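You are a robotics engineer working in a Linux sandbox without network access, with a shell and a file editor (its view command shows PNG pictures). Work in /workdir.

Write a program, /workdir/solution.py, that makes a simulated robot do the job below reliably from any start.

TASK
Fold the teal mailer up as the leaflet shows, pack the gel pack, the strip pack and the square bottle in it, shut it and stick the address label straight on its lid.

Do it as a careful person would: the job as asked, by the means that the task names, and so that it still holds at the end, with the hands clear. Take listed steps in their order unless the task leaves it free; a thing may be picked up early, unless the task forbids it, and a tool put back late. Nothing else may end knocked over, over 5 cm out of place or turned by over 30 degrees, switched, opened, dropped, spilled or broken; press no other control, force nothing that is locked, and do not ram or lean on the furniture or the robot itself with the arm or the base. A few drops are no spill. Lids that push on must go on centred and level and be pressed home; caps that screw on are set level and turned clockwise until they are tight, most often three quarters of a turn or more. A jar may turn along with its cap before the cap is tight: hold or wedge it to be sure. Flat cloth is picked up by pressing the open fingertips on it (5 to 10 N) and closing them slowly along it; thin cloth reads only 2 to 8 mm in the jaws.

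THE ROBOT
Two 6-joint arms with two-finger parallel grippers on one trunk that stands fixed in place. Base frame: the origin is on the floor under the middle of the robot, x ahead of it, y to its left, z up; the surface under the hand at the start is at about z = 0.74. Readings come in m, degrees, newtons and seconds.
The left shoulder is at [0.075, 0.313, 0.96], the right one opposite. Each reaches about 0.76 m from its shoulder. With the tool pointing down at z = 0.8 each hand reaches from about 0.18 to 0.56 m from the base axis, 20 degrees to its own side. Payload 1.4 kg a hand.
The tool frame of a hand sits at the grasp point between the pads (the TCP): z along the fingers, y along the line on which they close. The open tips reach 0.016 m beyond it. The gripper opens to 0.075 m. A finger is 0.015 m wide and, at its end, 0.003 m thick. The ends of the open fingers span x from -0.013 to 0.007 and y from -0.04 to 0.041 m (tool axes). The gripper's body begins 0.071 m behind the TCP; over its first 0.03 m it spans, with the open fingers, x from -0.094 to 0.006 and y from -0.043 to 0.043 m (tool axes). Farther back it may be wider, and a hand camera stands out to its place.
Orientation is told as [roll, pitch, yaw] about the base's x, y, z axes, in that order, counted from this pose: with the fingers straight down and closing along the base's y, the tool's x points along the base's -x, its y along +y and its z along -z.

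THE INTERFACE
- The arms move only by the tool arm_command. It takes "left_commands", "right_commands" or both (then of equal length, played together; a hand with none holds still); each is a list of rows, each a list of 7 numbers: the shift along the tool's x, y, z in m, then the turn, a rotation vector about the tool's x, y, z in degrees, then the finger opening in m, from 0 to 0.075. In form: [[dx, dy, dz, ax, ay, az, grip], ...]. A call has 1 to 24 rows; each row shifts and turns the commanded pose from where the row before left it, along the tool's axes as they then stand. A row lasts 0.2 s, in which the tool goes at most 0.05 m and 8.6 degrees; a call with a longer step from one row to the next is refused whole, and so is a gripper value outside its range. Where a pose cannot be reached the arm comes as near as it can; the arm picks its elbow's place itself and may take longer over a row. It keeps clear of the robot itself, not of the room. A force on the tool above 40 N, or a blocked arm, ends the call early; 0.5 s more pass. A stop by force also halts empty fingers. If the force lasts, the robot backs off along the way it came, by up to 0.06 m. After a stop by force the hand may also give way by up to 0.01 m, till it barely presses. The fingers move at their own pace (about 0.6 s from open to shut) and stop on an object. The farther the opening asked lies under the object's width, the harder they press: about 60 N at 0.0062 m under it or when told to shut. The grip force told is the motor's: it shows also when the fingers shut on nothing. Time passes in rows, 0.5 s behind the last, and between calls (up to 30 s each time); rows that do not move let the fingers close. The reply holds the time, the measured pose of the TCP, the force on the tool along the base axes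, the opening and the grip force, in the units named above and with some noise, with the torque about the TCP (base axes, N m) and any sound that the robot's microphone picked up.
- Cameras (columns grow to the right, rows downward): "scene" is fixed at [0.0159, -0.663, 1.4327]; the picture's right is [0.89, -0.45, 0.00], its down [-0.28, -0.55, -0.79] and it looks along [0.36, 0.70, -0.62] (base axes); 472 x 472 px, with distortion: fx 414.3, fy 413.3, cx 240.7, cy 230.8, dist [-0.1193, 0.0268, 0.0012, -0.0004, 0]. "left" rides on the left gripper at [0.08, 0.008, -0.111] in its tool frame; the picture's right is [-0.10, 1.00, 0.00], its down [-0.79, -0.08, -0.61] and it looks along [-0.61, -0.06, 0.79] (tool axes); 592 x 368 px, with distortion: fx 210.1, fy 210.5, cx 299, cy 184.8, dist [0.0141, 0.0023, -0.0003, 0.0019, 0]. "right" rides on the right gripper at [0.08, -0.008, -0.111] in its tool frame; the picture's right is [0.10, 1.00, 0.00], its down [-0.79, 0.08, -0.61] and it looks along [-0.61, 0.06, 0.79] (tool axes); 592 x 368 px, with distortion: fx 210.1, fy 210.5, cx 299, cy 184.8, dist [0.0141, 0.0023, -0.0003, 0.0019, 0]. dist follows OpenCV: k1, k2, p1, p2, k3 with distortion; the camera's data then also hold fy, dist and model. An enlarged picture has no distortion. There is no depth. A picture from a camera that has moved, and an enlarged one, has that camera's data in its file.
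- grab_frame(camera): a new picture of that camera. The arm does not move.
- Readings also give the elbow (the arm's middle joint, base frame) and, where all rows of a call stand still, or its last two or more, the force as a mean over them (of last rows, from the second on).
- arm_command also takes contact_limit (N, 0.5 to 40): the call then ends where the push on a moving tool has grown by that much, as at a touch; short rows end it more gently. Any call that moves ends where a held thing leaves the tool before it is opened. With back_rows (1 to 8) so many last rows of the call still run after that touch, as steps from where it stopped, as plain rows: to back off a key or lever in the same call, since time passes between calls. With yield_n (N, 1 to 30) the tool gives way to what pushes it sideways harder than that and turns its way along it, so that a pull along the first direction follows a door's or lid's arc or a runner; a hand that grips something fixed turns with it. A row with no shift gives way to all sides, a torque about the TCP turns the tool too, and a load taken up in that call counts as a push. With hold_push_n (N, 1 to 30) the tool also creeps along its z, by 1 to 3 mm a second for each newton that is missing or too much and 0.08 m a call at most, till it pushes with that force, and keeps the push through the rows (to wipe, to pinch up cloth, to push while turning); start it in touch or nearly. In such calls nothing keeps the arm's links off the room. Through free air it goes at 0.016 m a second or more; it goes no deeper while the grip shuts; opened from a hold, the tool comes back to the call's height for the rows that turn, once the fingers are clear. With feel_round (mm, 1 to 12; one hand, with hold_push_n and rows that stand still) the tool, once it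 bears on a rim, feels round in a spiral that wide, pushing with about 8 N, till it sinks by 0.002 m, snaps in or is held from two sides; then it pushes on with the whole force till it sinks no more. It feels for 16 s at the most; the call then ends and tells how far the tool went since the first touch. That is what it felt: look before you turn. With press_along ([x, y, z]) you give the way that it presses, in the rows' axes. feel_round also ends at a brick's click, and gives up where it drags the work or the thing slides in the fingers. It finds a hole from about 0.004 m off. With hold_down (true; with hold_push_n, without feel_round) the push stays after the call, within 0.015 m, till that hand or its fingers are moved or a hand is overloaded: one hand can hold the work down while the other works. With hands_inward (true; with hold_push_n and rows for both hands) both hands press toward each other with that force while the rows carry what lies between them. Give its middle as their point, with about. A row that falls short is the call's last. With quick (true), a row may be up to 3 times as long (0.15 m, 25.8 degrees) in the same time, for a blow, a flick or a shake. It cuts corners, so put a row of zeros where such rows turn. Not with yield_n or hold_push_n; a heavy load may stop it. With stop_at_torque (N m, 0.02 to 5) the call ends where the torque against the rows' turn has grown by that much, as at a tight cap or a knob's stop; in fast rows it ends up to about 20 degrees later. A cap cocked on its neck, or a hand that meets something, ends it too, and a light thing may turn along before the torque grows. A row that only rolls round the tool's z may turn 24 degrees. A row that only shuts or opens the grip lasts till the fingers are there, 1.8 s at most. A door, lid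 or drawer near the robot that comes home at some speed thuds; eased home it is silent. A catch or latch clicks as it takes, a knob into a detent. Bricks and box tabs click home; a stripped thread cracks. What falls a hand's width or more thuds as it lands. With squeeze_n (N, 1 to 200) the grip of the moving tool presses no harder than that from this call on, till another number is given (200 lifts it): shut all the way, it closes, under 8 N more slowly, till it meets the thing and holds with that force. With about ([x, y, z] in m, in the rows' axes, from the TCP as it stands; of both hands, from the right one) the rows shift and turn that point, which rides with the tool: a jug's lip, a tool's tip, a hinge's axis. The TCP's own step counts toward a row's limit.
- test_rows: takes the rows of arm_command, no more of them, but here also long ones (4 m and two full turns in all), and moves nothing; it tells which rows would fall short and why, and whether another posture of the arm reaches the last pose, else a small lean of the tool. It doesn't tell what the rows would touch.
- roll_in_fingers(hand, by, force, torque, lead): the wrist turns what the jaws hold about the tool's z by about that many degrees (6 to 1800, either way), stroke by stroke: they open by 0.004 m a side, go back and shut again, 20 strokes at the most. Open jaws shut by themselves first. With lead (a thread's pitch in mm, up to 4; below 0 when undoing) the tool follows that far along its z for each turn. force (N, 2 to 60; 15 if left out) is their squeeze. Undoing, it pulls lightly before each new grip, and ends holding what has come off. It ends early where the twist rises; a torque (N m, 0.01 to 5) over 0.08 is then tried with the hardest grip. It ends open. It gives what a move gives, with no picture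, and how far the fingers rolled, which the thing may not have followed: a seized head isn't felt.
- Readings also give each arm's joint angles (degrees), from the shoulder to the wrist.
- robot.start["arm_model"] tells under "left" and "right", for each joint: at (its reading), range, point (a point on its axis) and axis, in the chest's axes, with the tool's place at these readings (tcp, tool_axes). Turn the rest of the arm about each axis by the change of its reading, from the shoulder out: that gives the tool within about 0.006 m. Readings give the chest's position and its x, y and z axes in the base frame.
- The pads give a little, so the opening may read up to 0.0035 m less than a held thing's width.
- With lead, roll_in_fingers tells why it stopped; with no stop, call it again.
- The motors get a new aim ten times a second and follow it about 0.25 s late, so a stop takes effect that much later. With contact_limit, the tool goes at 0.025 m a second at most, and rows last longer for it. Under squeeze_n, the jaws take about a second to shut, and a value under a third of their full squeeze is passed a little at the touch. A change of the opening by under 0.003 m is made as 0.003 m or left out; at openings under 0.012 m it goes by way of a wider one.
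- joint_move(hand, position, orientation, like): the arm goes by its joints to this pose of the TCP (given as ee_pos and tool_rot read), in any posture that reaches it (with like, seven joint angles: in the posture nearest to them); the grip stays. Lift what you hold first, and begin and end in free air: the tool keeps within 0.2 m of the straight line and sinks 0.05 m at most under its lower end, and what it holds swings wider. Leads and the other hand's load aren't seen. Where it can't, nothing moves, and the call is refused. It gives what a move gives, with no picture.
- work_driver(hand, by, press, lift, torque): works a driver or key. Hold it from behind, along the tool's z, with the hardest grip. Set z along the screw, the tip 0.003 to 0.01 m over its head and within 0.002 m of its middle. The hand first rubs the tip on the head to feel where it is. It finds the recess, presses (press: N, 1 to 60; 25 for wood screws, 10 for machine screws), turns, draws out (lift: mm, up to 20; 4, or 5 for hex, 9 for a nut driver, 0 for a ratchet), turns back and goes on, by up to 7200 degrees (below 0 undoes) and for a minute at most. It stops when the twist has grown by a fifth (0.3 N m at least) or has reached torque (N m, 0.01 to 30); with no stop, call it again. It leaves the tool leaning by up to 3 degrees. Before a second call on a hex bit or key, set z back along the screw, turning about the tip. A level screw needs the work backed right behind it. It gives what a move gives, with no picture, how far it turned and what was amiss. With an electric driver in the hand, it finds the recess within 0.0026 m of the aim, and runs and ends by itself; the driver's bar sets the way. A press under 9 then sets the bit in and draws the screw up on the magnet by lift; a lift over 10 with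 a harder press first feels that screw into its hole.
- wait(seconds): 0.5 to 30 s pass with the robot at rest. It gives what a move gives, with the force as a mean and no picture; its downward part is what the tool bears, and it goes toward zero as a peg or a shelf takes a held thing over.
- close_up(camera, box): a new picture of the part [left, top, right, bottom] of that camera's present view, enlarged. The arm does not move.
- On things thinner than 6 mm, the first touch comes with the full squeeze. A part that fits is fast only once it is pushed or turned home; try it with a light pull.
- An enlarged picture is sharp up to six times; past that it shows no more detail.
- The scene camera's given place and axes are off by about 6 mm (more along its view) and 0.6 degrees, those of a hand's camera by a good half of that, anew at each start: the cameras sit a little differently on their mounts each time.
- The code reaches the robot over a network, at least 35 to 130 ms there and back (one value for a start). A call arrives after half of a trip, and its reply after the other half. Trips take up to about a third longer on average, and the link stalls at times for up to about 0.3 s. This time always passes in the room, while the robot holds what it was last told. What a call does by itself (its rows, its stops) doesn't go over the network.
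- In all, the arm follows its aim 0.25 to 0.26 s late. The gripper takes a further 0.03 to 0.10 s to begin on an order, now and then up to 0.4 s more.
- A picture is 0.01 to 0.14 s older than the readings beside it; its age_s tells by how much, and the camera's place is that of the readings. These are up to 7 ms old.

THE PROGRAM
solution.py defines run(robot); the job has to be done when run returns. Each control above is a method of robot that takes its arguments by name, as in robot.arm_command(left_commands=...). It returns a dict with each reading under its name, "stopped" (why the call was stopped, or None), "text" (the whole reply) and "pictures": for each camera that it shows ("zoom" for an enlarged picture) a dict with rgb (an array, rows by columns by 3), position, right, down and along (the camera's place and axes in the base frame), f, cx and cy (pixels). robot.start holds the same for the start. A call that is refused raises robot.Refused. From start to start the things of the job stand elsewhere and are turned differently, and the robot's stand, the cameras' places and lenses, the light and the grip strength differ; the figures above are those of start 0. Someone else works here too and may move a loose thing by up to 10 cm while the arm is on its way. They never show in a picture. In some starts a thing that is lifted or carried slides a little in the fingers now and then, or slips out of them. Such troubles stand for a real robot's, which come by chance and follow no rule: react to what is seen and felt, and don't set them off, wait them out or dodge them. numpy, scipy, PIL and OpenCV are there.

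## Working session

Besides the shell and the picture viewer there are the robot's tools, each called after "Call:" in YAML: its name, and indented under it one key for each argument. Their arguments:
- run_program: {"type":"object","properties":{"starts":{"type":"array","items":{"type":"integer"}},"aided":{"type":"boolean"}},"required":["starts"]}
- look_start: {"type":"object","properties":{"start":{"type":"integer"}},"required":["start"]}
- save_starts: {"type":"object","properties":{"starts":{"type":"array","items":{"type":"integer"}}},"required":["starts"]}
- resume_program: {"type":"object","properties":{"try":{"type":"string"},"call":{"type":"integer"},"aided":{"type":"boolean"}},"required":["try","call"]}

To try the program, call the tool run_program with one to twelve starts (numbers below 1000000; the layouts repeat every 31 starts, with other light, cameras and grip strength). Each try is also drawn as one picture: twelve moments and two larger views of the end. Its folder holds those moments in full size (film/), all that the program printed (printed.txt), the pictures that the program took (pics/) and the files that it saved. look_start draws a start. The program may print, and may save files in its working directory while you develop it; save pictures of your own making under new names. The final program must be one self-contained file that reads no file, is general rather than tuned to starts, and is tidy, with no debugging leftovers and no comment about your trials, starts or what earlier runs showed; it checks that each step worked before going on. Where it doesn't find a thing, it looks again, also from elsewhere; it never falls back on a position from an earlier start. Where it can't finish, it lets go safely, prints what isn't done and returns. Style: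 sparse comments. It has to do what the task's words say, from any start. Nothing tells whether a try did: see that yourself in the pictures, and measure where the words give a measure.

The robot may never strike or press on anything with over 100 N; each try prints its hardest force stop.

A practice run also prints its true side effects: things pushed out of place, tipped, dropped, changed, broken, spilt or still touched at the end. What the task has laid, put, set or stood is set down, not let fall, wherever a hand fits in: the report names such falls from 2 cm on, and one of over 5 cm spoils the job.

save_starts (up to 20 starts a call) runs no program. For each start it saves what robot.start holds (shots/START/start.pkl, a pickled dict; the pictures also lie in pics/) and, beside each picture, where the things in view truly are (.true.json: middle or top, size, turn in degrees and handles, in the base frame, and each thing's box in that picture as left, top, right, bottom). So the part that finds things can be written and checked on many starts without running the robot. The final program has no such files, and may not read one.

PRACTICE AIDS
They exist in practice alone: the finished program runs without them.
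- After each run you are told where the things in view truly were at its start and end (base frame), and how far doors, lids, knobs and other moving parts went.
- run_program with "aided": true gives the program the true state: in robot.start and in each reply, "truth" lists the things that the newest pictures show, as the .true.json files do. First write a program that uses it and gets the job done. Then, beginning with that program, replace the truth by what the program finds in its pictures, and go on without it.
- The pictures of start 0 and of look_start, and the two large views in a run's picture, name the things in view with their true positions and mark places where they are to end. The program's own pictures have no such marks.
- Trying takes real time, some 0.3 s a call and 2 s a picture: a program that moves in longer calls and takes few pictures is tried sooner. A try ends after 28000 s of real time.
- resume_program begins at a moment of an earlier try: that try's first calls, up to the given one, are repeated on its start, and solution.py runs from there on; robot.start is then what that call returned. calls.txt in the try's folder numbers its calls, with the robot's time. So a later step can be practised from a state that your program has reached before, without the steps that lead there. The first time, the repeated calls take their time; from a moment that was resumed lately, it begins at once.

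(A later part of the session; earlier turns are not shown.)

```bash
cd /workdir; cat src/a_geom.py src/b_arm.py
```

```text
"""Folds the teal mailer, packs it, shuts it and labels it. Lengths in mm, angles in degrees."""
import itertools
import re

import cv2
import numpy as np
from scipy.optimize import least_squares
from scipy.spatial import ConvexHull, cKDTree
from scipy.spatial.transform import Rotation

X, Y, Z = np.eye(3)
DOWN = np.diag([-1.0, 1.0, -1.0])
TABLE = 740.0
SIGNS = {count: list(itertools.product((1, -1), repeat=count)) for count in (1, 2, 3)}


class Failure(Exception):
    pass


class NoRoom(Failure):
    pass


# ---------------------------------------------------------------- geometry

def vec(*a):
    return np.array(a, float)


def unit(v):
    v = np.asarray(v, float)
    return v / np.maximum(np.linalg.norm(v, axis=-1, keepdims=True), 1e-12)


def sin(a):
    return np.sin(np.radians(a))


def cos(a):
    return np.cos(np.radians(a))


def bearing(v):
    return float(np.degrees(np.arctan2(v[1], v[0])))


def wrap(a, period=360.0):
    return (a + period / 2) % period - period / 2


def turn(rotvec):
    return cv2.Rodrigues(np.radians(np.asarray(rotvec, float)))[0]


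def rotvec(R):
    return Rotation.from_matrix(R[:3, :3]).as_rotvec(degrees=True)


def pose(p=(0, 0, 0), R=None):
    T = np.eye(4)
    T[:3, 3] = p
    if R is not None:
        T[:3, :3] = R[:3, :3]
    return T


def inv(T):
    return pose(-T[:3, :3].T @ T[:3, 3], T[:3, :3].T)


def apply(T, points):
    return np.asarray(points, float) @ T[:3, :3].T + T[:3, 3]


def about(point, rv):
    R = turn(rv)
    return pose(point - R @ point, R)


def flat(x, y, yaw, z=TABLE):
    return pose((x, y, z), turn(Z * yaw))


def shifted(T, d):
    return pose(T[:3, 3] + d, T)


def blend(A, B, t):
    return pose(A[:3, 3] + t * (B[:3, 3] - A[:3, 3]), A[:3, :3] @ turn(t * rotvec(inv(A) @ B)))


# ---------------------------------------------------------------- arms

WRIST = vec(-44.0, 0, -166.3)
TIP = vec(0, 0, 16.0)
UPPER, FORE, FORE_RISE, DROP = 264.0, np.hypot(245, 60), bearing((245, 60)), 74.0
LOW = vec(-140, -88, 20, -88, -88, -118)
HIGH = vec(140, 118, 175, 88, 88, 118)
STIFFNESS = vec(80, 80, 80, 10, 11, 10) * np.radians(1000)
FRICTION = vec(0.24, 0.54, 0.45, 0.31, 0.37, 0.33)
SIDE = {'left': 1, 'right': -1}


def forward(side, q):
    """Pose of the fingertips for joint angles q."""
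    pitch, rise = q[1] + q[2] + q[3] - 180, 90 + FORE_RISE - q[1] - q[2]
    r = 20 + UPPER * sin(q[1]) + FORE * cos(rise) - DROP * sin(pitch)
    z = 960 + UPPER * cos(q[1]) + FORE * sin(rise) - DROP * cos(pitch)
    R = turn(Z * q[0]) @ turn(Y * pitch) @ turn(X * q[4]) @ turn(Z * q[5]) @ DOWN
    return pose(vec(60 + r * cos(q[0]), 300 * side + r * sin(q[0]), z) + R @ (TIP - WRIST), R)


def inverse(side, T):
    """Joint angles for a fingertip pose, and the room left to the nearest limit."""
    w = apply(T, WRIST - TIP) - (60, 300 * side, 960)
    swing = bearing(w)
    R = turn(-Z * swing) @ T[:3, :3] @ DOWN
    pitch = bearing((R[2, 2], R[0, 2]))
    lean = -np.degrees(np.arcsin(np.clip(R[1, 2], -1, 1)))
    r, z = np.hypot(w[0], w[1]) - 20 + DROP * sin(pitch), w[2] + DROP * cos(pitch)
    d = np.hypot(r, z)
    up = bearing((r, z)) + np.degrees(np.arccos(min(1, (UPPER ** 2 + d * d - FORE ** 2) / (2 * UPPER * d))))
    rise = bearing((r - UPPER * cos(up), z - UPPER * sin(up)))
    q = vec(swing, 90 - up, FORE_RISE + up - rise, pitch + 90 - FORE_RISE + rise, lean, bearing((R[1, 1], R[1, 0])))
    return q, min((q - LOW).min(), (HIGH - q).min()) + min(0, UPPER + FORE - d)


def levers(side, q):
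    """The torque on each joint for a unit push of the fingertips along x, y and z."""
    return np.array([forward(side, q + d)[:3, 3] - forward(side, q)[:3, 3] for d in np.eye(6) / 100]) * np.degrees(100)


def axes(side, q):
    return np.array([rotvec(forward(side, q + d) @ inv(forward(side, q))) for d in np.eye(6) / 100]) * 100


def bent(side, T, push):
    """The pose to command so that the fingertips push like this at T."""
    q = inverse(side, T)[0]
    return forward(side, q + levers(side, q) @ push / STIFFNESS)


class Aim:
    """A waypoint: the fingertips' pose, opening and push, the folds that have changed by then, and what may be touched."""

    def __init__(self, T, grip=None, push=(0, 0, 0), folds=None, touch=(), twist=(0, 0, 0)):
        self.T, self.grip, self.folds, self.touch = T, grip, folds or {}, touch
        self.push, self.twist = np.array(push, float), np.array(twist, float)


class Arm:
    """One arm. Its poses are those of the point between the fingertips."""

    def __init__(self, name, reading):
        self.name, self.side = name, SIDE[name]
        self.bias, self.slack, self.strayed = np.zeros(6), np.zeros(6), False
        self.note(reading)
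        self.grip = min(75.0, self.width)
        self.restart(self.read)

    def note(self, reading):
        R = Rotation.from_euler('xyz', reading[self.name + '_tool_rot'], degrees=True).as_matrix() @ DOWN
        self.read = pose(np.array(reading[self.name + '_ee_pos']) * 1000, R) @ pose(TIP)
        self.width = reading[self.name + '_grip_width'] * 1000

    def restart(self, T):
        self.sent, self.wanted, self.push, self.twist = T, T, np.zeros(3), np.zeros(3)

    def to_true(self, T, bias=None):
        q = inverse(self.side, T)[0]
        return forward(self.side, q + (self.bias if bias is None else bias)) @ inv(forward(self.side, q)) @ T

    def to_read(self, T):
        return self.to_true(T, -self.bias)

    def room(self, T):
        return inverse(self.side, self.to_read(T))[1]

    @property
    def at(self):
        return self.to_true(self.read)

    @property
    def goal(self):
        return self.to_true(self.wanted)

    @property
    def lag(self):
        return np.linalg.norm((self.wanted - self.read)[:3, 3])

    @property
    def force(self):
        """The push of the fingertips, from how far the soft joints have given."""
        q = inverse(self.side, self.read)[0]
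        given = inverse(self.side, self.sent)[0] - q
        A = levers(self.side, q) / (STIFFNESS * FRICTION)[:, None]
        return np.linalg.lstsq(A, given / FRICTION, rcond=None)[0]

    def stiffness(self, along):
        return 1 / (np.square(levers(self.side, inverse(self.side, self.read)[0]) @ along) / STIFFNESS).sum() / np.radians(1)

    def push_for(self, shift):
        """How much more push it takes to make up for this shift of the fingertips."""
        J = levers(self.side, inverse(self.side, self.read)[0])
        return np.linalg.solve(J.T @ (J / STIFFNESS[:, None]) * np.radians(1), shift)

    def commands(self, stations):
        """Poses to command so that the joints, with their give and friction, pass through these stations."""
        last, out = inverse(self.side, self.read)[0], []
        for T, grip, (push, twist) in stations:
            q, room = inverse(self.side, T)
            if room < -12:
                raise Failure(f'the {self.name} arm cannot reach far enough')
            self.slack, last = np.clip(self.slack + (q - last) / 0.25, -1, 1), q
            give = levers(self.side, q) @ push / STIFFNESS if push.any() else 0
            give = give + (axes(self.side, q) @ twist / STIFFNESS if twist.any() else 0)
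            out.append((forward(self.side, np.clip(q + FRICTION * self.slack + give, LOW, HIGH)), grip))
        return out


def row(A, B, grip):
    step = pose(TIP) @ inv(A) @ B @ pose(-TIP)
    return [*map(float, step[:3, 3] / 1000), *map(float, rotvec(step)), float(np.clip(grip, 0, 75)) / 1000]


def rows_needed(A, B, speed, spin):
    step = row(A, B, 0)
    return max(np.linalg.norm(step[:3]) * 5000 / speed, np.linalg.norm(step[3:6]) * 5 / spin)


class Body:
    """Sends fingertip paths of one or both arms to the robot."""

    def __init__(self, robot):
        self.robot = robot
        self.left, self.right = Arm('left', robot.start), Arm('right', robot.start)
        self.clicks = 0

    def note(self, reply):
        for arm in (self.left, self.right):
            arm.note(reply)
            if reply['stopped']:
                arm.restart(arm.read)
                arm.strayed = True
        self.clicks += ''.join(re.findall('heard:.*', reply['text'])).count('click')
        return reply

    def move(self, paths, speed=150, spin=32, rest=0, again=2, **options):
        """Plays lists of poses or aims (arm -> list) in step. Where card springs out of the fingers, it goes on."""
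        stations = {arm: [(arm.wanted, arm.grip, np.array([arm.push, arm.twist]))] for arm in paths}
        count, leg_of_station, leg_of_row = max(map(len, paths.values())), [], []
        for k in range(count):
            legs, n = {}, 1
            for arm, path in paths.items():
                A, g, f = stations[arm][-1]
                aim = path[min(k, len(path) - 1)]
                aim = aim if isinstance(aim, Aim) else Aim(aim)
                B = arm.to_read(aim.T)
                n = max(n, rows_needed(A, B, speed, spin), np.linalg.norm(aim.push - f[0]) / 3)
                legs[arm] = A, B, g, g if aim.grip is None else aim.grip, f, np.array([aim.push, aim.twist])
            n = int(np.ceil(n - 1e-6))
            leg_of_station += [k] * n
            for arm, (A, B, g, h, f, e) in legs.items():
                stations[arm] += [(blend(A, B, t), g + (h - g) * t, f + (e - f) * t) for t in np.arange(1, n + 1) / n]
        tracks = {arm: [(arm.sent, arm.grip)] + arm.commands(s[1:] + s[-1:] * rest) for arm, s in stations.items()}
        rows = {arm: [] for arm in paths}
        for i, k in enumerate(leg_of_station + [count - 1] * rest):
            n = int(max(rows_needed(t[i][0], t[i + 1][0], 240, 42) for t in tracks.values())) + 1
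            leg_of_row += [k] * n
            for arm, t in tracks.items():
                steps = [blend(t[i][0], t[i + 1][0], j / n) for j in range(n + 1)]
                rows[arm] += [row(A, B, t[i + 1][1]) for A, B in zip(steps, steps[1:])]
        for arm in paths:
            arm.sent, (arm.wanted, arm.grip, (arm.push, arm.twist)) = tracks[arm][-1][0], stations[arm][-1]
        holders = {other: [Aim(other.goal, other.grip, other.push)] for other in (self.left, self.right)
                   if other not in paths and other.push.any()}
        for i in range(0, len(leg_of_row), 24):
            part = {arm.name + '_commands': r[i:i + 24] for arm, r in rows.items()}
            reply = self.note(self.robot.arm_command(**part, **options))
            if reply['stopped']:
                if holders:
                    self.move(holders, again=0)
                slipped = re.findall(r'row (\d+).*left the tool', reply['stopped'])
                if slipped and again:
                    done = min(i + int(slipped[0]), len(leg_of_row)) - 1
                    for arm in paths:
                        arm.grip = rows[arm][done][6] * 1000
                    remaining = {arm: path[min(leg_of_row[done], len(path) - 1):] for arm, path in paths.items()}
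                    return self.move(remaining, speed, spin, rest, again - 1, **options)
                break
            for arm in paths:
                short = re.findall(arm.name + r' hand out of reach.*short by ([\d.]+) m', reply['text'])
                arm.strayed |= bool(short)
                if short and float(short[0]) > 0.025:
                    arm.restart(arm.read)
                    raise Failure(f'the {arm.name} hand cannot reach far enough')
        return reply

    def jump(self, arm, T):
        """A move by the joints, which also renews the commanded pose."""
        goal = arm.to_read(T)
        angles = Rotation.from_matrix(goal[:3, :3] @ DOWN).as_euler('xyz', degrees=True)
        try:
            reply = self.robot.joint_move(hand=arm.name, position=(apply(goal, -TIP) / 1000).tolist(),
                                          orientation=angles.tolist())
        except self.robot.Refused:
            return False
        arm.restart(goal)
        arm.strayed = False
        return not self.note(reply)['stopped']
```

```bash
cd /workdir; cat src/c_model.py src/c_room.py src/d_things.py
```

```text
# ---------------------------------------------------------------- the mailer
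# Its frame: origin under the middle of the floor, x to the right, y toward the lid.

HALF = 1.5


def mirrored(half):
    return half + [(-x, y) for x, y in half[::-1]]


def die_cut():
    """name -> (parent, point on the crease, outward direction, outline) in the flat blank."""
    ear = [(95, 56.8), (139.5, 56.8), (143.3, 61), (143.3, 93), (119, 107.3), (95, 109)]
    wing = [(87, 114.3), (92, 114.7), (100, 117.3), (110, 124.5), (120, 135), (128.5, 146.5), (135, 157),
            (135, 191.7), (87, 208.8)]
    flap = [(81.8, 216), (81.8, 246), (80, 254.5), (75.4, 260.7), (69.2, 265), (61, 267)]
    panels = {'floor': (None, (0, 0), (0, 0), mirrored([(98.3, -54), (98.3, 54)])),
              'front': ('floor', (0, -54), (0, -1), mirrored([(95, -111.3), (95, -54)])),
              'back': ('floor', (0, 54), (0, 1), mirrored([(95, 54), (95, 112)])),
              'lid': ('back', (0, 112), (0, 1), mirrored([(87, 112), (87, 216)])),
              'flap': ('lid', (0, 216), (0, 1), mirrored(flap))}
    for s in (1, -1):
        parts = {'front ear': ('front', 95, [(x, -y) for x, y in ear[::-1]]),
                 'back ear': ('back', 95, ear),
                 'wing': ('lid', 87, wing),
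                 'outer': ('floor', 98.3, [(98.3, -55), (156.3, -55), (156.3, 55), (98.3, 55)]),
                 'top': (('outer', s), 156.3, [(156.3, -51), (163, -50.7), (163, 50.7), (156.3, 51)]),
                 'inner': (('top', s), 163, [(163, -50.7), (218.1, -48.4), (218.1, 48.4), (163, 50.7)])}
        for name, (parent, at, outline) in parts.items():
            panels[name, s] = parent, (s * at, 0), (s, 0), [(s * x, y) for x, y in outline[::s]]
    return {name: (parent, vec(*at, HALF), vec(*out, 0), np.array([(*p, HALF) for p in outline]))
            for name, (parent, at, out, outline) in panels.items()}


PANELS = die_cut()
NAMES = list(PANELS)
CREASES = NAMES[1:]


def frames(angles):
    """Where the folds take each panel, in the mailer's frame."""
    out = {'floor': np.eye(4)}
    for name in CREASES:
        parent, at, outward, _ = PANELS[name]
        out[name] = out[parent] @ about(at, vec(outward[1], -outward[0], 0) * angles.get(name, 0))
    return out


def cut_edges(step=4.0):
    """Points along the cut edges: panel index, place and outward direction."""
    found = []
    for k, (name, (_, _, _, outline)) in enumerate(PANELS.items()):
        for a, b in zip(outline, np.roll(outline, -1, 0)):
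            n, d = int(np.linalg.norm(b - a) / step), unit(b - a)
            out = vec(d[1], -d[0], 0)
            for t in (np.arange(n) + 0.5) / max(n, 1):
                p = a + t * (b - a)
                joined = any(cv2.pointPolygonTest(o[3][:, :2].astype('f4'), tuple((p + out / 2)[:2]), False) >= 0
                             for o in PANELS.values())
                notch, tab = name == 'front' and abs(p[0]) < 12, abs(p[0]) > 218 and 16 < abs(p[1]) < 40
                if not (joined or notch or tab):
                    found.append((k, p, out))
    for s in (1, -1):
        for t in (1, -1):
            for y in (21, 26, 31, 36):
                found += [(0, vec(s * 88.8, t * y, HALF), s * X), (0, vec(s * 93.6, t * y, HALF), -s * X)]
            found += [(0, vec(s * 91.2, t * 16.8, HALF), t * Y), (0, vec(s * 91.2, t * 39.6, HALF), -t * Y)]
    for a in (30, 60, 90, 120, 150):
        found.append((1, vec(10.4 * cos(a), 10.4 * sin(a) - 111.3, HALF), -vec(cos(a), sin(a), 0)))
    return [np.array(column) for column in zip(*found)]


EDGE_PANEL, EDGE_AT, EDGE_OUT = cut_edges()


def panel_points(outline, step=6.0):
    rim = [a + t * (b - a) for a, b in zip(outline, np.roll(outline, -1, 0))
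           for t in np.arange(0, 1, step / np.linalg.norm(b - a))]
    low, high = outline.min(0), outline.max(0)
    inside = [(x, y, HALF) for x in np.arange(low[0] + 4, high[0], 9) for y in np.arange(low[1] + 4, high[1], 9)
              if cv2.pointPolygonTest(outline[:, :2].astype('f4'), (x, y), False) > 0]
    return np.array(rim + inside)


POINTS = {name: panel_points(panel[3]) for name, panel in PANELS.items()}


# ---------------------------------------------------------------- room for the hands

NOTHING = np.zeros((0, 3))


def block(xs, ys, zs):
    return np.array([(x, y, z) for x in xs for y in ys for z in zs], float)


def solid(T, size, step=10.0):
    """Points that fill a cuboid."""
    return apply(T, block(*(np.linspace(-s / 2, s / 2, int(s / step) + 2) for s in size)))


CASING = [block((-94, 6), (-48, 48), (-117, -80)), block((-76, -12), (-32, 32), (-215, -117)),
          block((66, 100), (-22, 22), (-150, -115)), block((-20, 70), (-8, 8), (-140, -120))]
FINGER_CUTS = [block((x, 6), (0, t), (z,)) for z, x, t in ((0, -6, 3), (-22, -24, 8), (-45, -48, 18), (-62, -92, 27),
                                                           (-80, -94, 28))]
FINGER = [np.vstack(pair) for pair in zip(FINGER_CUTS, FINGER_CUTS[1:])]
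CASING_FACES, FINGER_FACES = ([np.unique(ConvexHull(part).equations.round(6), axis=0) for part in parts]
                              for parts in (CASING, FINGER))
CASING_POINTS = np.unique(np.vstack([(p[:, None] + p).reshape(-1, 3) / 2 for p in CASING]), axis=0)
BULK, BULK_RADII = np.array([(87, -8, -136), (-44, -6, -195), (-37, -2, -59)]), vec(31, 52, 88)


def fingers(width):
    return [(part + Y * width / 2) * (1, s, 1) for s in (1, -1) for part in FINGER]


def hand_points(T, width):
    return apply(T, np.vstack([CASING_POINTS] + fingers(width)))


def outside(faces, p):
    return min((p @ H[:, :3].T + H[:, 3]).max(1).min() for H in faces) if len(p) else 50.0


def hand_gaps(T, width, points):
    """How far the nearest of the points lies from the gripper's casing and from its fingers."""
    p = apply(inv(T), points)
    p = p[(abs(p - (0, 0, -105)) < (130, 90, 140)).all(1)]
    near = p[(p[:, 2] > -100) & (p[:, 0] < 30)]
    return (outside(CASING_FACES, p[p[:, 2] < -50]),
            outside(FINGER_FACES, np.c_[near[:, 0], abs(near[:, 1]) - width / 2, near[:, 2]]))


def link_points(side, T):
    """Points along the middle of the wrist's motor, the wrist and the forearm."""
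    q = inverse(side, T)[0]
    out, wrist = vec(cos(q[0]), sin(q[0]), 0), apply(T, WRIST - TIP)
    pitch = q[1] + q[2] + q[3] - 180
    knuckle = wrist + DROP * (out * sin(pitch) + Z * cos(pitch))
    elbow = vec(60, 300 * side, 960) + out * (20 + UPPER * sin(q[1])) + Z * UPPER * cos(q[1])
    motor = wrist + 65 * (out * cos(pitch) - Z * sin(pitch))
    return np.vstack([np.linspace(motor, wrist, 3), (wrist + knuckle) / 2, np.linspace(knuckle, elbow, 8)])


class Posture:
    """An arm as an obstacle."""

    def __init__(self, side, T, width):
        self.T, self.width, self.points, self.links = T, width, hand_points(T, width), link_points(side, T)

    def gap(self, other):
        gaps = [np.linalg.norm(self.links[:, None] - other.links, axis=2).min() - 100]
        for a, b in ((self, other), (other, self)):
            gaps += [*hand_gaps(a.T, a.width, b.points), np.linalg.norm(a.points[:, None] - b.links, axis=2).min() - 52]
        return min(gaps)

    def link_gap(self, points):
        return np.linalg.norm(self.links[:7, None] - points[::3], axis=2).min(initial=90) - 40

    def table_gap(self):
        z = self.points[:, 2] - TABLE
        upper = apply(inv(self.T), self.points)[:, 2] < -30
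        return min(z[upper].min(), self.links[:, 2].min() - TABLE - 45)

    def trunk_gap(self):
        x, y, z = apply(self.T, BULK).T
        gaps = [np.linalg.norm(np.maximum(v, 0), axis=0) + np.minimum(v.max(0), 0)
                for v in (np.array([x - 150, z - 845]), np.array([x - 100, abs(abs(y) - 300) - 40, z - 962]))]
        return (np.minimum(*gaps) - BULK_RADII).min()


def search(misses, usual, spread, tries=24):
    """The values within the spread that miss least, with a slight liking for the usual ones."""
    usual, spread = np.array(usual, float), np.array(spread, float)

    def residuals(u):
        return np.r_[misses(usual + u * spread), 0.25 * u]

    def cost(u):
        return np.square(residuals(u)).sum()

    best = np.zeros(len(usual))
    if cost(best) > 0.02:
        best = least_squares(residuals, best, jac=lambda u: slopes(residuals, u), bounds=(-1, 1), max_nfev=10,
                             ftol=0.02).x
    if cost(best) > 1:
        guess = min(np.random.default_rng(0).uniform(-0.8, 0.8, (tries, len(usual))), key=cost)
        best = min(best, least_squares(residuals, guess, jac=lambda u: slopes(residuals, u), bounds=(-1, 1),
                                       max_nfev=10, ftol=0.02).x, key=cost)
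    return usual + best * spread


def slopes(function, x, step=0.03):
    here = function(x)
    return np.array([function(x + d) - here for d in np.eye(len(x)) * step]).T / step


# ---------------------------------------------------------------- seeing the other things

GEL, STRIPS, BOTTLE, LABEL = 'gel pack', 'strip pack', 'square bottle', 'address label'
SIZES = {GEL: vec(90, 48, 17), STRIPS: vec(85, 36, 17), BOTTLE: vec(85, 30, 30), LABEL: vec(92, 92, 0)}
FEEDER_TOP = 75.0
# What fills a thing's outline, and a colour that covers at least this share of a part of it.
LOOKS = {GEL: ('thing', 'blue', block((-45, 45), (-24, 24), (0,)), 0.35),
         STRIPS: ('thing', 'yellow', block((-42, 42), (-18, 18), (0,)), 0.12),
         BOTTLE: ('thing', 'blue', block((26, 42), (-10, 10), (0,)), 0.5),
         LABEL: ('white', 'dark', block((-50, 50), (54, 90), (0,)), 0.8)}


def corners_of(name, margin=0):
    x, y, z = SIZES[name]
    return block((-x / 2 - margin, x / 2 + margin), (-y / 2 - margin, y / 2 + margin), (0, z))


def shape_of(name):
    """The corners of a thing's top and of all of it."""
    if name != BOTTLE:
        return corners_of(name)[1::2], corners_of(name)
    cap = np.array([(x, 12.5 * cos(a), 15 + 12.5 * sin(a)) for x in (29, 42.5) for a in range(0, 360, 45)])
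    return (np.vstack([block((-41, 18), (-13, 13), (30,)), cap]), np.vstack([block((-42.5, 20), (-15, 15), (0, 30)), cap]))


def morph(mask, operation, size):
    return cv2.morphologyEx(mask.astype('u1'), operation, cv2.getStructuringElement(cv2.MORPH_ELLIPSE, (size, size))) > 0


def climb(score, count, steps=(4, 2, 1, 0.4)):
    """Offsets that raise the score as far as ever smaller steps can."""
    x = np.zeros(count)
    best = score(x)
    for step in steps:
        for _ in range(12):
            value, tried = max(((score(x + d), x + d) for d in np.vstack([np.eye(count), -np.eye(count)]) * step),
                               key=lambda pair: pair[0])
            if value <= best:
                break
            best, x = value, tried
    return x


class Finder:
    """Finds things by their colours, which are judged against the table's."""

    def __init__(self, sight):
        self.sight, self.tints, self.free = sight, {}, True

    def sort_pixels(self, shot):
        shot.T = self.sight.camera_of(shot, self.sight.x)
        shot.masked = self.sight.hand_mask(shot, 9)
        rgb = cv2.blur(shot.rgb, (3, 3)) + 6
        uv = np.mgrid[4:rgb.shape[1]:8, 4:rgb.shape[0]:8].reshape(2, -1).T
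        (x, y, _), (r, g, b) = shot.on_level(uv, TABLE).T, rgb[uv[:, 1], uv[:, 0]].T
        bare = (shot.rays(uv)[:, 2] < 0) & (abs(x - 500) < 150) & (abs(y) < 550) & (r > 1.1 * b) & (b > 0.55 * r) & (g > 80)
        if bare.sum() > 150 or shot.camera not in self.tints and bare.any():
            self.tints[shot.camera] = np.median(np.c_[r, g, b][bare], 0)
        r, g, b = cv2.split(np.log(rgb / self.tints.get(shot.camera, (190, 175, 150))).astype('f4'))
        table = (abs(b - r) < 0.11) & (abs(b - g) < 0.11) & (g > -0.8)
        teal = (g - r > 0.45) & (b - g < 0.38)
        shot.kinds = {'table': morph(table, cv2.MORPH_OPEN, 5), 'thing': morph(morph(~(table | teal), cv2.MORPH_CLOSE, 3), cv2.MORPH_OPEN, 5),
                      'blue': (b - g > 0.38) & (b - r > 0.55), 'yellow': g - b > 0.2, 'dark': (g < -0.7) & ~teal,
                      'white': morph(morph((b - r > 0.11) & (g - r < 0.3) & (g > -0.3), cv2.MORPH_OPEN, 3),
                                     cv2.MORPH_CLOSE, 9)}
        shot.kinds.update({'not card': ~teal, 'not card or blue': ~teal & (b - r < 0.4)})

    def from_above(self, shots, height, *kinds):
        """For each kind of pixel, how much of it the pictures show at the cells of a level."""
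        sums, total = np.zeros((len(kinds), *GRID.shape[:2]), 'f4'), 1e-12
        for shot in shots:
            uv, ray = shot.project(GRID + Z * height), shot.T[:3, 3] - GRID - Z * height
            weight = shot.within(uv) * (1 - sample(shot.masked, uv)) * ray[..., 2] ** 2 / (ray ** 2).sum(2) ** 2
            sums += [weight * sample(shot.kinds[kind].astype('f4'), uv) for kind in kinds]
            total = total + weight
        return sums / total

    def search(self, name, shots, allowed, known):
        """How well the thing shows at its best place among the allowed cells, and that place."""
        filling, colour, part, share = LOOKS[name]
        low = FEEDER_TOP if name == LABEL else 0
        filled, coloured = self.from_above(shots, low + 0.7 * SIZES[name][2], filling, colour)
        if name != LABEL:
            filled *= self.free
        for other, place in known.items():
            if other != name:
                near = (abs(apply(inv(place), GRID)[..., :2]) < SIZES[other][:2] / 2 + 2).all(2)
                filled[near] = coloured[near] = 0

        def scores(yaw):
            inner, outer = ([corners_of(name, margin)] for margin in (6, 14))
            rim = stencil(outer, yaw)
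            hole = stencil(inner, yaw)
            rim -= np.pad(hole, (len(rim) - len(hole)) // 2)
            return (allowed * mean_under(filled, stencil([corners_of(name, -3)], yaw)) * (1 - mean_under(filled, rim))
                    * np.minimum(1, mean_under(coloured, stencil([part], yaw)) / share))

        score, place = best_place(scores, 10)
        return score, shifted(place, Z * low)

    def refine(self, name, shots, place, free=(0, 1, 5), kind=None):
        """Moves the thing's outlines onto its pixels, by these of its shifts and turns."""
        values = [(2 * shot.kinds[kind or LOOKS[name][0]] - 1) * (1 - shot.masked) for shot in shots]

        def moved(offsets):
            x = np.zeros(6)
            x[list(free)] = offsets
            return place @ pose(x[:3], turn(x[3:]))

        def score(offsets):
            total = 0
            for (shot, value), points in itertools.product(zip(shots, values), shape_of(name)):
                mask = np.zeros(value.shape, 'u1')
                uv = np.clip(shot.project(apply(moved(offsets), points)), -2000, 2000)
                cv2.fillConvexPoly(mask, cv2.convexHull((uv * 16).astype('i4')), 1, shift=4)
                total += cv2.mean(value, mask)[0] * cv2.countNonZero(mask)
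            return total

        return moved(climb(score, len(free)))

    def free_table(self, shots):
        """The x of the table's near edge, and points along the other borders of its free part."""
        bare = morph(np.any([self.from_above([shot], 0, 'table')[0] > 0.9 for shot in shots], 0), cv2.MORPH_OPEN, 5)
        starts = GRID[(bare & (GRID[..., 0] > 160)).argmax(0), 0, 0]
        edge = np.median(starts[abs(abs(GRID[0, :, 1]) - 400) < 130])
        card = apply(self.sight.place, np.vstack(list(POINTS.values())))
        covered = np.zeros(bare.shape, bool)
        covered[tuple(((card - GRID[0, 0])[:, :2] / CELL).astype(int).T)] = True
        _, parts = cv2.connectedComponents(morph(bare | covered, cv2.MORPH_CLOSE, 21).astype('u1'))
        free = parts == np.bincount(parts[covered]).argmax()
        self.free = morph(free, cv2.MORPH_DILATE, 5)
        return edge, GRID[morph(free, cv2.MORPH_DILATE, 3) & ~free & (GRID[..., 0] > edge + 30)][::3]
```

```bash
cd /workdir; cat src/d_sight.py
```

```text
# ---------------------------------------------------------------- seeing

CELL = 4.0
GRID = np.dstack(np.meshgrid(np.arange(-150, 1100, CELL), np.arange(-750, 750, CELL), TABLE, indexing='ij'))


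def stencil(outlines, yaw):
    size = int(np.linalg.norm(np.vstack(outlines)[:, :2], axis=1).max() / CELL) + 2
    out = np.zeros((2 * size + 1, 2 * size + 1), 'f4')
    for outline in outlines:
        corners = (outline @ turn(Z * yaw).T)[:, 1::-1] / CELL + size
        cv2.fillConvexPoly(out, cv2.convexHull(np.round(corners).astype('i4')), 1)
    return out


def mean_under(layer, mask):
    return cv2.filter2D(layer.astype('f4'), -1, mask / mask.sum(), borderType=cv2.BORDER_CONSTANT)


def best_place(scores, step):
    """The best score and its place, where scores(yaw) rates each cell of the grid."""
    score, (j, i), yaw = max((*cv2.minMaxLoc(scores(yaw))[1::2], yaw) for yaw in range(0, 360, step))
    return score, flat(*GRID[i, j, :2], yaw)


def given_pose(picture):
    u, _, v = np.linalg.svd(np.array([picture['right'], picture['down'], picture['along']]).T)
    return pose(np.array(picture['position']) * 1000, u @ v)


def sample(image, uv):
    uv = np.clip(uv, -50, 5000).astype('f4')
    grid = uv if uv.ndim == 3 else uv[None]
    out = cv2.remap(image, grid[..., 0], grid[..., 1], cv2.INTER_LINEAR, borderMode=cv2.BORDER_REPLICATE)
    return out if uv.ndim == 3 else out[0]


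class Shot:
    def __init__(self, camera, picture, body):
        self.camera, self.picture = camera, picture
        self.rgb = np.asarray(picture['rgb'], 'f4')
        r, g, b = cv2.split(self.rgb)
        self.teal = g - r - np.maximum(0, b - g)
        self.light = (r + g + b) / 3
        self.card = (cv2.blur(self.teal, (3, 3)) > 0.2 * cv2.blur(g, (3, 3)) + 3).astype('f4')
        self.vote = self.card - ((r > 1.1 * b) & (self.light > 80))
        self.given = given_pose(picture)
        self.hands = {arm.name: (arm.read, arm.width) for arm in (body.left, body.right)}
        self.T = self.given

    def project(self, points, T=None):
        c = self.picture
        d = apply(inv(self.T if T is None else T), points)
        z = np.maximum(d[..., 2], 1)
        x, y = d[..., 0] / z, d[..., 1] / z
        k1, k2, p1, p2, _ = c.get('dist', [0] * 5)
        r2 = np.minimum(x * x + y * y, 3.5)
        g = 1 + k1 * r2 + k2 * r2 * r2
        return np.stack([c['f'] * (x * g + 2 * p1 * x * y + p2 * (r2 + 2 * np.minimum(x * x, 4))) + c['cx'],
                         c.get('fy', c['f']) * (y * g + p1 * (r2 + 2 * np.minimum(y * y, 4)) + 2 * p2 * x * y)
                         + c['cy']], -1)

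    def rays(self, uv):
        c = self.picture
        K = np.array([[c['f'], 0, c['cx']], [0, c.get('fy', c['f']), c['cy']], [0, 0, 1]])
        xy = cv2.undistortPoints(np.asarray(uv, float).reshape(-1, 1, 2), K, np.array(c.get('dist', [0.0] * 5)))[:, 0]
        return np.c_[xy, np.ones(len(xy))] @ self.T[:3, :3].T

    def on_level(self, uv, z):
        d = self.rays(uv)
        return self.T[:3, 3] + d * ((z - self.T[2, 3]) / d[:, 2:])

    def covered(self, placed):
        mask = np.zeros(self.teal.shape, 'u1')
        for name, T in zip(NAMES, placed):
            corners = apply(T, PANELS[name][3])
            if apply(inv(self.T), corners)[:, 2].min() > 20:
                cv2.fillConvexPoly(mask, np.round(self.project(corners)).astype('i4'), 1)
        return mask

    def overlap(self, place, folds):
        """How well the mailer, placed and folded like this, would cover the teal in the picture and not the table."""
        mask = self.covered([place @ T for T in frames(folds).values()])
        return (self.vote * mask).sum() / max(self.card.sum(), 0.05 * mask.size)

    def within(self, uv, border=4):
        h, w = self.teal.shape
        return (uv[..., 0] > border) & (uv[..., 0] < w - border) & (uv[..., 1] > border) & (uv[..., 1] < h - border)


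def through_card(eye, points, placed, own):
    """Which points are hidden from the eye by another panel."""
    hidden = np.zeros(len(points), bool)
    for k, name in enumerate(NAMES):
        back = inv(placed[k])
        e, p = apply(back, eye), apply(back, points)
        t = (HALF - e[2]) / (p[:, 2] - e[2] + 1e-9)
        hit = e[:2] + t[:, None] * (p - e)[:, :2]
        corners = PANELS[name][3][:, :2]
        along = unit(np.roll(corners, -1, 0) - corners)
        normal = np.c_[along[:, 1], -along[:, 0]]
        inside = (hit @ normal.T - (corners * normal).sum(1)).max(1) < 2
        hidden |= inside & (t > 0) & (t < 1) & (own != k)
    return hidden


class Sight:
    """Keeps one estimate of the joint offsets, the camera mounts, the mailer's place and its folds."""
    BIAS = {'left': slice(0, 6), 'right': slice(6, 12)}
    MOUNT = {'left': slice(12, 18), 'right': slice(18, 24), 'scene': slice(24, 30)}
    PLACE, FOLDS, SIZE = slice(30, 36), slice(36, 52), 52
    PLAY = vec(0.17, 0.1, 0.15, 0.2, 0.12, 0.25)

    def __init__(self, robot, body):
        self.robot, self.body = robot, body
        self.x = np.zeros(self.SIZE)
        spread = [1, 1, 1, 2, 2, 2.5] * 2 + [3, 3, 3, 0.4, 0.4, 0.4] * 2 + [7, 7, 12, 0.7, 0.7, 0.7] + [0.01] * 22
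        self.P = np.diag(np.square(spread))
        self.mount = {name: inv(getattr(body, name).read) @ given_pose(robot.start['pictures'][name]) for name in SIDE}

    def place_of(self, x):
        px, py, yaw, lift, *tilt = x[self.PLACE]
        return flat(px, py, yaw, TABLE + lift) @ pose(R=turn((*tilt, 0)))

    @property
    def place(self):
        return self.place_of(self.x)

    @property
    def folds(self):
        return dict(zip(CREASES, self.x[self.FOLDS]))

    def reset(self, i, value, spread):
        self.P[i, :] = self.P[:, i] = 0
        self.x[i], self.P[i, i] = value, spread ** 2

    def expect(self, name, angle, spread):
        self.reset(self.FOLDS.start + CREASES.index(name), angle, spread)

    def expect_place(self, T, spread):
        for k, (value, scale) in enumerate(((T[0, 3], 1), (T[1, 3], 1), (bearing(T[:, 0]), 0.5))):
            self.reset(self.PLACE.start + k, value, spread * scale)

    def camera_of(self, shot, x, play=0):
        m = x[self.MOUNT[shot.camera]]
        fix = pose(m[:3], turn(m[3:]))
        if shot.camera == 'scene':
            return shot.given @ fix
        hand = getattr(self.body, shot.camera).to_true(shot.hands[shot.camera][0], x[self.BIAS[shot.camera]] + play)
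        return hand @ self.mount[shot.camera] @ fix

    def shoot(self, camera, box=None):
        if box is None:
            picture = self.robot.grab_frame(camera=camera)['pictures'][camera]
        else:
            picture = self.robot.close_up(camera=camera, box=[int(v) for v in box])['pictures']['zoom']
        shot = Shot(camera, picture, self.body)
        shot.T = self.camera_of(shot, self.x)
        return shot

    def zoom(self, camera, points, margin=8):
        """An enlarged picture around these points."""
        whole = Shot(camera, self.robot.start['pictures'][camera], self.body)
        uv = whole.project(points, self.camera_of(whole, self.x))
        size = np.array(whole.teal.shape[::-1])
        low, high = np.clip(uv.min(0) - margin, 0, size), np.clip(uv.max(0) + margin, 0, size)
        span = size * max(((high - low) / size).max(), 0.17)
        if span[0] > 0.85 * size[0]:
            return self.shoot(camera)
        corner = np.clip((low + high - span) / 2, 0, size - span)
        return self.shoot(camera, [*corner, *(corner + span)])

    def hand_mask(self, shot, grow=5):
        mask = np.zeros(shot.teal.shape, 'u1')
        for name, (read, width) in shot.hands.items():
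            T = getattr(self.body, name).to_true(read)
            for k, part in enumerate(CASING + fingers(width)):
                points = apply(T, part)
                if (name != shot.camera or k not in (1, 2, 3)) and apply(inv(shot.T), points)[:, 2].min() > 5:
                    cv2.fillConvexPoly(mask, cv2.convexHull(np.clip(shot.project(points), -3e3, 3e3).astype('i4')), 1)
        return cv2.dilate(mask, np.ones((grow, grow), 'u1')).astype('f4')

    def keep(self, x, P):
        self.x, self.P = x[:self.SIZE].copy(), P[:self.SIZE, :self.SIZE].copy()
        for name in SIDE:
            getattr(self.body, name).bias = self.x[self.BIAS[name]].copy()

    def see_fingertips(self, arm):
        """Finds how the camera sits on its mount from the tips of the open fingers."""
        tips = np.array([(4.5, s * (arm.width / 2 + 1), 0) for s in (1, -1)])
        shot = self.zoom(arm.name, apply(arm.at, tips), 30)
        level = np.percentile(shot.rgb[..., 1], 70)
        dark = cv2.morphologyEx((cv2.blur(shot.rgb[..., 1], (3, 3)) < 0.6 * level).astype('u1'), cv2.MORPH_OPEN,
                                np.ones((5, 5), 'u1'))
        _, blobs = cv2.connectedComponents(dark)
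        seen = []
        for tip in tips:
            end, root = shot.project(apply(arm.at, [tip, tip + (-4, np.sign(tip[1]) * 3, -28)]))
            u, v = np.clip(root, 0, np.array(dark.shape[::-1]) - 1).astype(int)
            pixels = np.argwhere(blobs == blobs[v, u])[:, ::-1]
            reach = pixels @ unit(end - root)
            seen.append(pixels[reach > reach.max() - 3].mean(0) + 2 * unit(end - root))
            if not dark[v, u] or np.linalg.norm(seen[-1] - end) > 0.085 * shot.picture['f']:
                return False

        def miss(x):
            return (shot.project(apply(arm.to_true(arm.read, x[self.BIAS[arm.name]]), tips),
                                 self.camera_of(shot, x)) - seen).ravel() / 1.5

        J = np.array([(miss(self.x + d) - miss(self.x)) * 100 for d in np.eye(self.SIZE) / 100]).T
        S = np.linalg.inv(J @ self.P @ J.T + np.eye(4))
        if miss(self.x) @ S @ miss(self.x) > 25:
            return False
        gain = self.P @ J.T @ S
        self.keep(self.x - gain @ miss(self.x), self.P - gain @ J @ self.P)
        return True

    def find_blank(self, shots):
        """Searches the whole table for the flat blank; returns the share of it that was seen."""
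        votes = [sample(shot.vote, uv) * shot.within(uv) for shot in shots for uv in [shot.project(GRID)]]
        votes = sum(votes) / np.maximum(sum(map(abs, votes)), 1)
        outlines = [panel[3] for panel in PANELS.values()]
        score, place = best_place(lambda yaw: mean_under(votes, stencil(outlines, yaw)), 3)
        self.expect_place(place, 20)
        return score

    def panels_of(self, x):
        place = self.place_of(x)
        return np.array([place @ T for T in frames(dict(zip(CREASES, x[self.FOLDS]))).values()])

    def match_edges(self, shot, placed, reach):
        """Pairs visible points of the cut edges with edges in the picture."""
        eye = shot.T[:3, 3]
        T = placed[EDGE_PANEL]
        world = np.einsum('nij,nj->ni', T[:, :3, :3], EDGE_AT) + T[:, :3, 3]
        face = np.sign(((eye - world) * T[:, :3, 2]).sum(1))[:, None] * HALF
        local, world = EDGE_AT + face * Z, world + face * T[:, :3, 2]
        out = np.einsum('nij,nj->ni', T[:, :3, :3], EDGE_OUT)
        uv = shot.project(world)
        along = shot.project(world + np.cross(T[:, :3, 2], out)) - uv
        n = unit(np.c_[along[:, 1], -along[:, 0]])
        n *= np.sign(((shot.project(world + out) - uv) * n).sum(1))[:, None]
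        ok = shot.within(uv) & ~through_card(eye, world, placed, EDGE_PANEL) & (sample(shot.masked, uv) < 0.5)
        ok &= (sample(shot.covered(placed), uv + 4 * n) == 0) | (abs(EDGE_AT[:, :2]) < (95, 50)).all(1) & (self.folds['back'] < 30)
        steps = np.arange(-reach, reach + 0.1, 0.5)
        line, d = uv[:, None] + n[:, None] * steps[:, None], n[:, None]
        drop = sample(shot.teal, line - d) - sample(shot.teal, line + d)
        fair = (sample(shot.card, line - 2.5 * d) > 0.5) & (sample(shot.card, line + 2.5 * d) < 0.5) \
            & (sample(shot.masked, line + 2 * d) < 0.5) & shot.within(line)
        k = (drop * fair * (1 - 0.4 * abs(steps) / reach)).argmax(1)
        peak = (drop * fair)[np.arange(len(k)), k]
        w = np.maximum(drop - peak[:, None] / 2, 0) * (abs(steps - steps[k][:, None]) < 2)
        found = uv + n * ((w * steps).sum(1) / (w.sum(1) + 1e-9))[:, None]
        shown = ok.sum()
        ok &= peak > 8
        return EDGE_PANEL[ok], local[ok], found[ok], n[ok], shown

    def fit(self, shots, reaches=(10, 7, 5, 3, 3)):
        """Fits the estimate to the pictures; returns the share of the visible outline that agrees."""
        size = self.SIZE + 6 * len(shots)
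        x = prior = np.r_[self.x, np.zeros(size - self.SIZE)]
        weight = np.diag(np.r_[np.zeros(self.SIZE), np.tile(self.PLAY, len(shots)) ** -2.0])
        weight[:self.SIZE, :self.SIZE] = np.linalg.inv(self.P)

        def cameras(x):
            return [self.camera_of(shot, x, play) for shot, play in zip(shots, x[self.SIZE:].reshape(-1, 6))]

        def misses(eyes, placed):
            out = []
            for shot, eye, (k, local, found, n, _) in zip(shots, eyes, pairs):
                world = np.einsum('nij,nj->ni', placed[k, :3, :3], local) + placed[k, :3, 3]
                out.append(((shot.project(world, eye) - found) * n).sum(1))
            return np.concatenate(out)

        for shot, eye in zip(shots, cameras(x)):
            shot.T = eye
            shot.masked = self.hand_mask(shot)
        for reach in reaches:
            eyes, placed = cameras(x), self.panels_of(x)
            for shot, eye in zip(shots, eyes):
                shot.T = eye
            pairs = [self.match_edges(shot, placed, reach) for shot in shots]
            r = misses(eyes, placed)
            J = np.array([(misses(eyes, self.panels_of(x + d)) if self.PLACE.start <= i < self.SIZE else
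                           misses(cameras(x + d), placed)) - r for i, d in enumerate(np.eye(size) / 100)]).T * 100
            step = np.zeros(size)
            for scale in (reach, reach / 2, reach / 4, reach / 5):
                w = 1 / (1 + ((r + J @ step) / scale) ** 2) / (0.6 * reach) ** 2
                H = weight + J.T @ (J * w[:, None])
                step = -np.linalg.solve(H, weight @ (x - prior) + J.T @ (w * r))
            x = x + step
        for shot, eye in zip(shots, cameras(x)):
            shot.T = eye
        share = (abs(r + J @ step) < 1.5).sum() / max(40, sum(pair[4] for pair in pairs))
        if share > 0.4:
            self.keep(x, np.linalg.inv(H))
        return share
```

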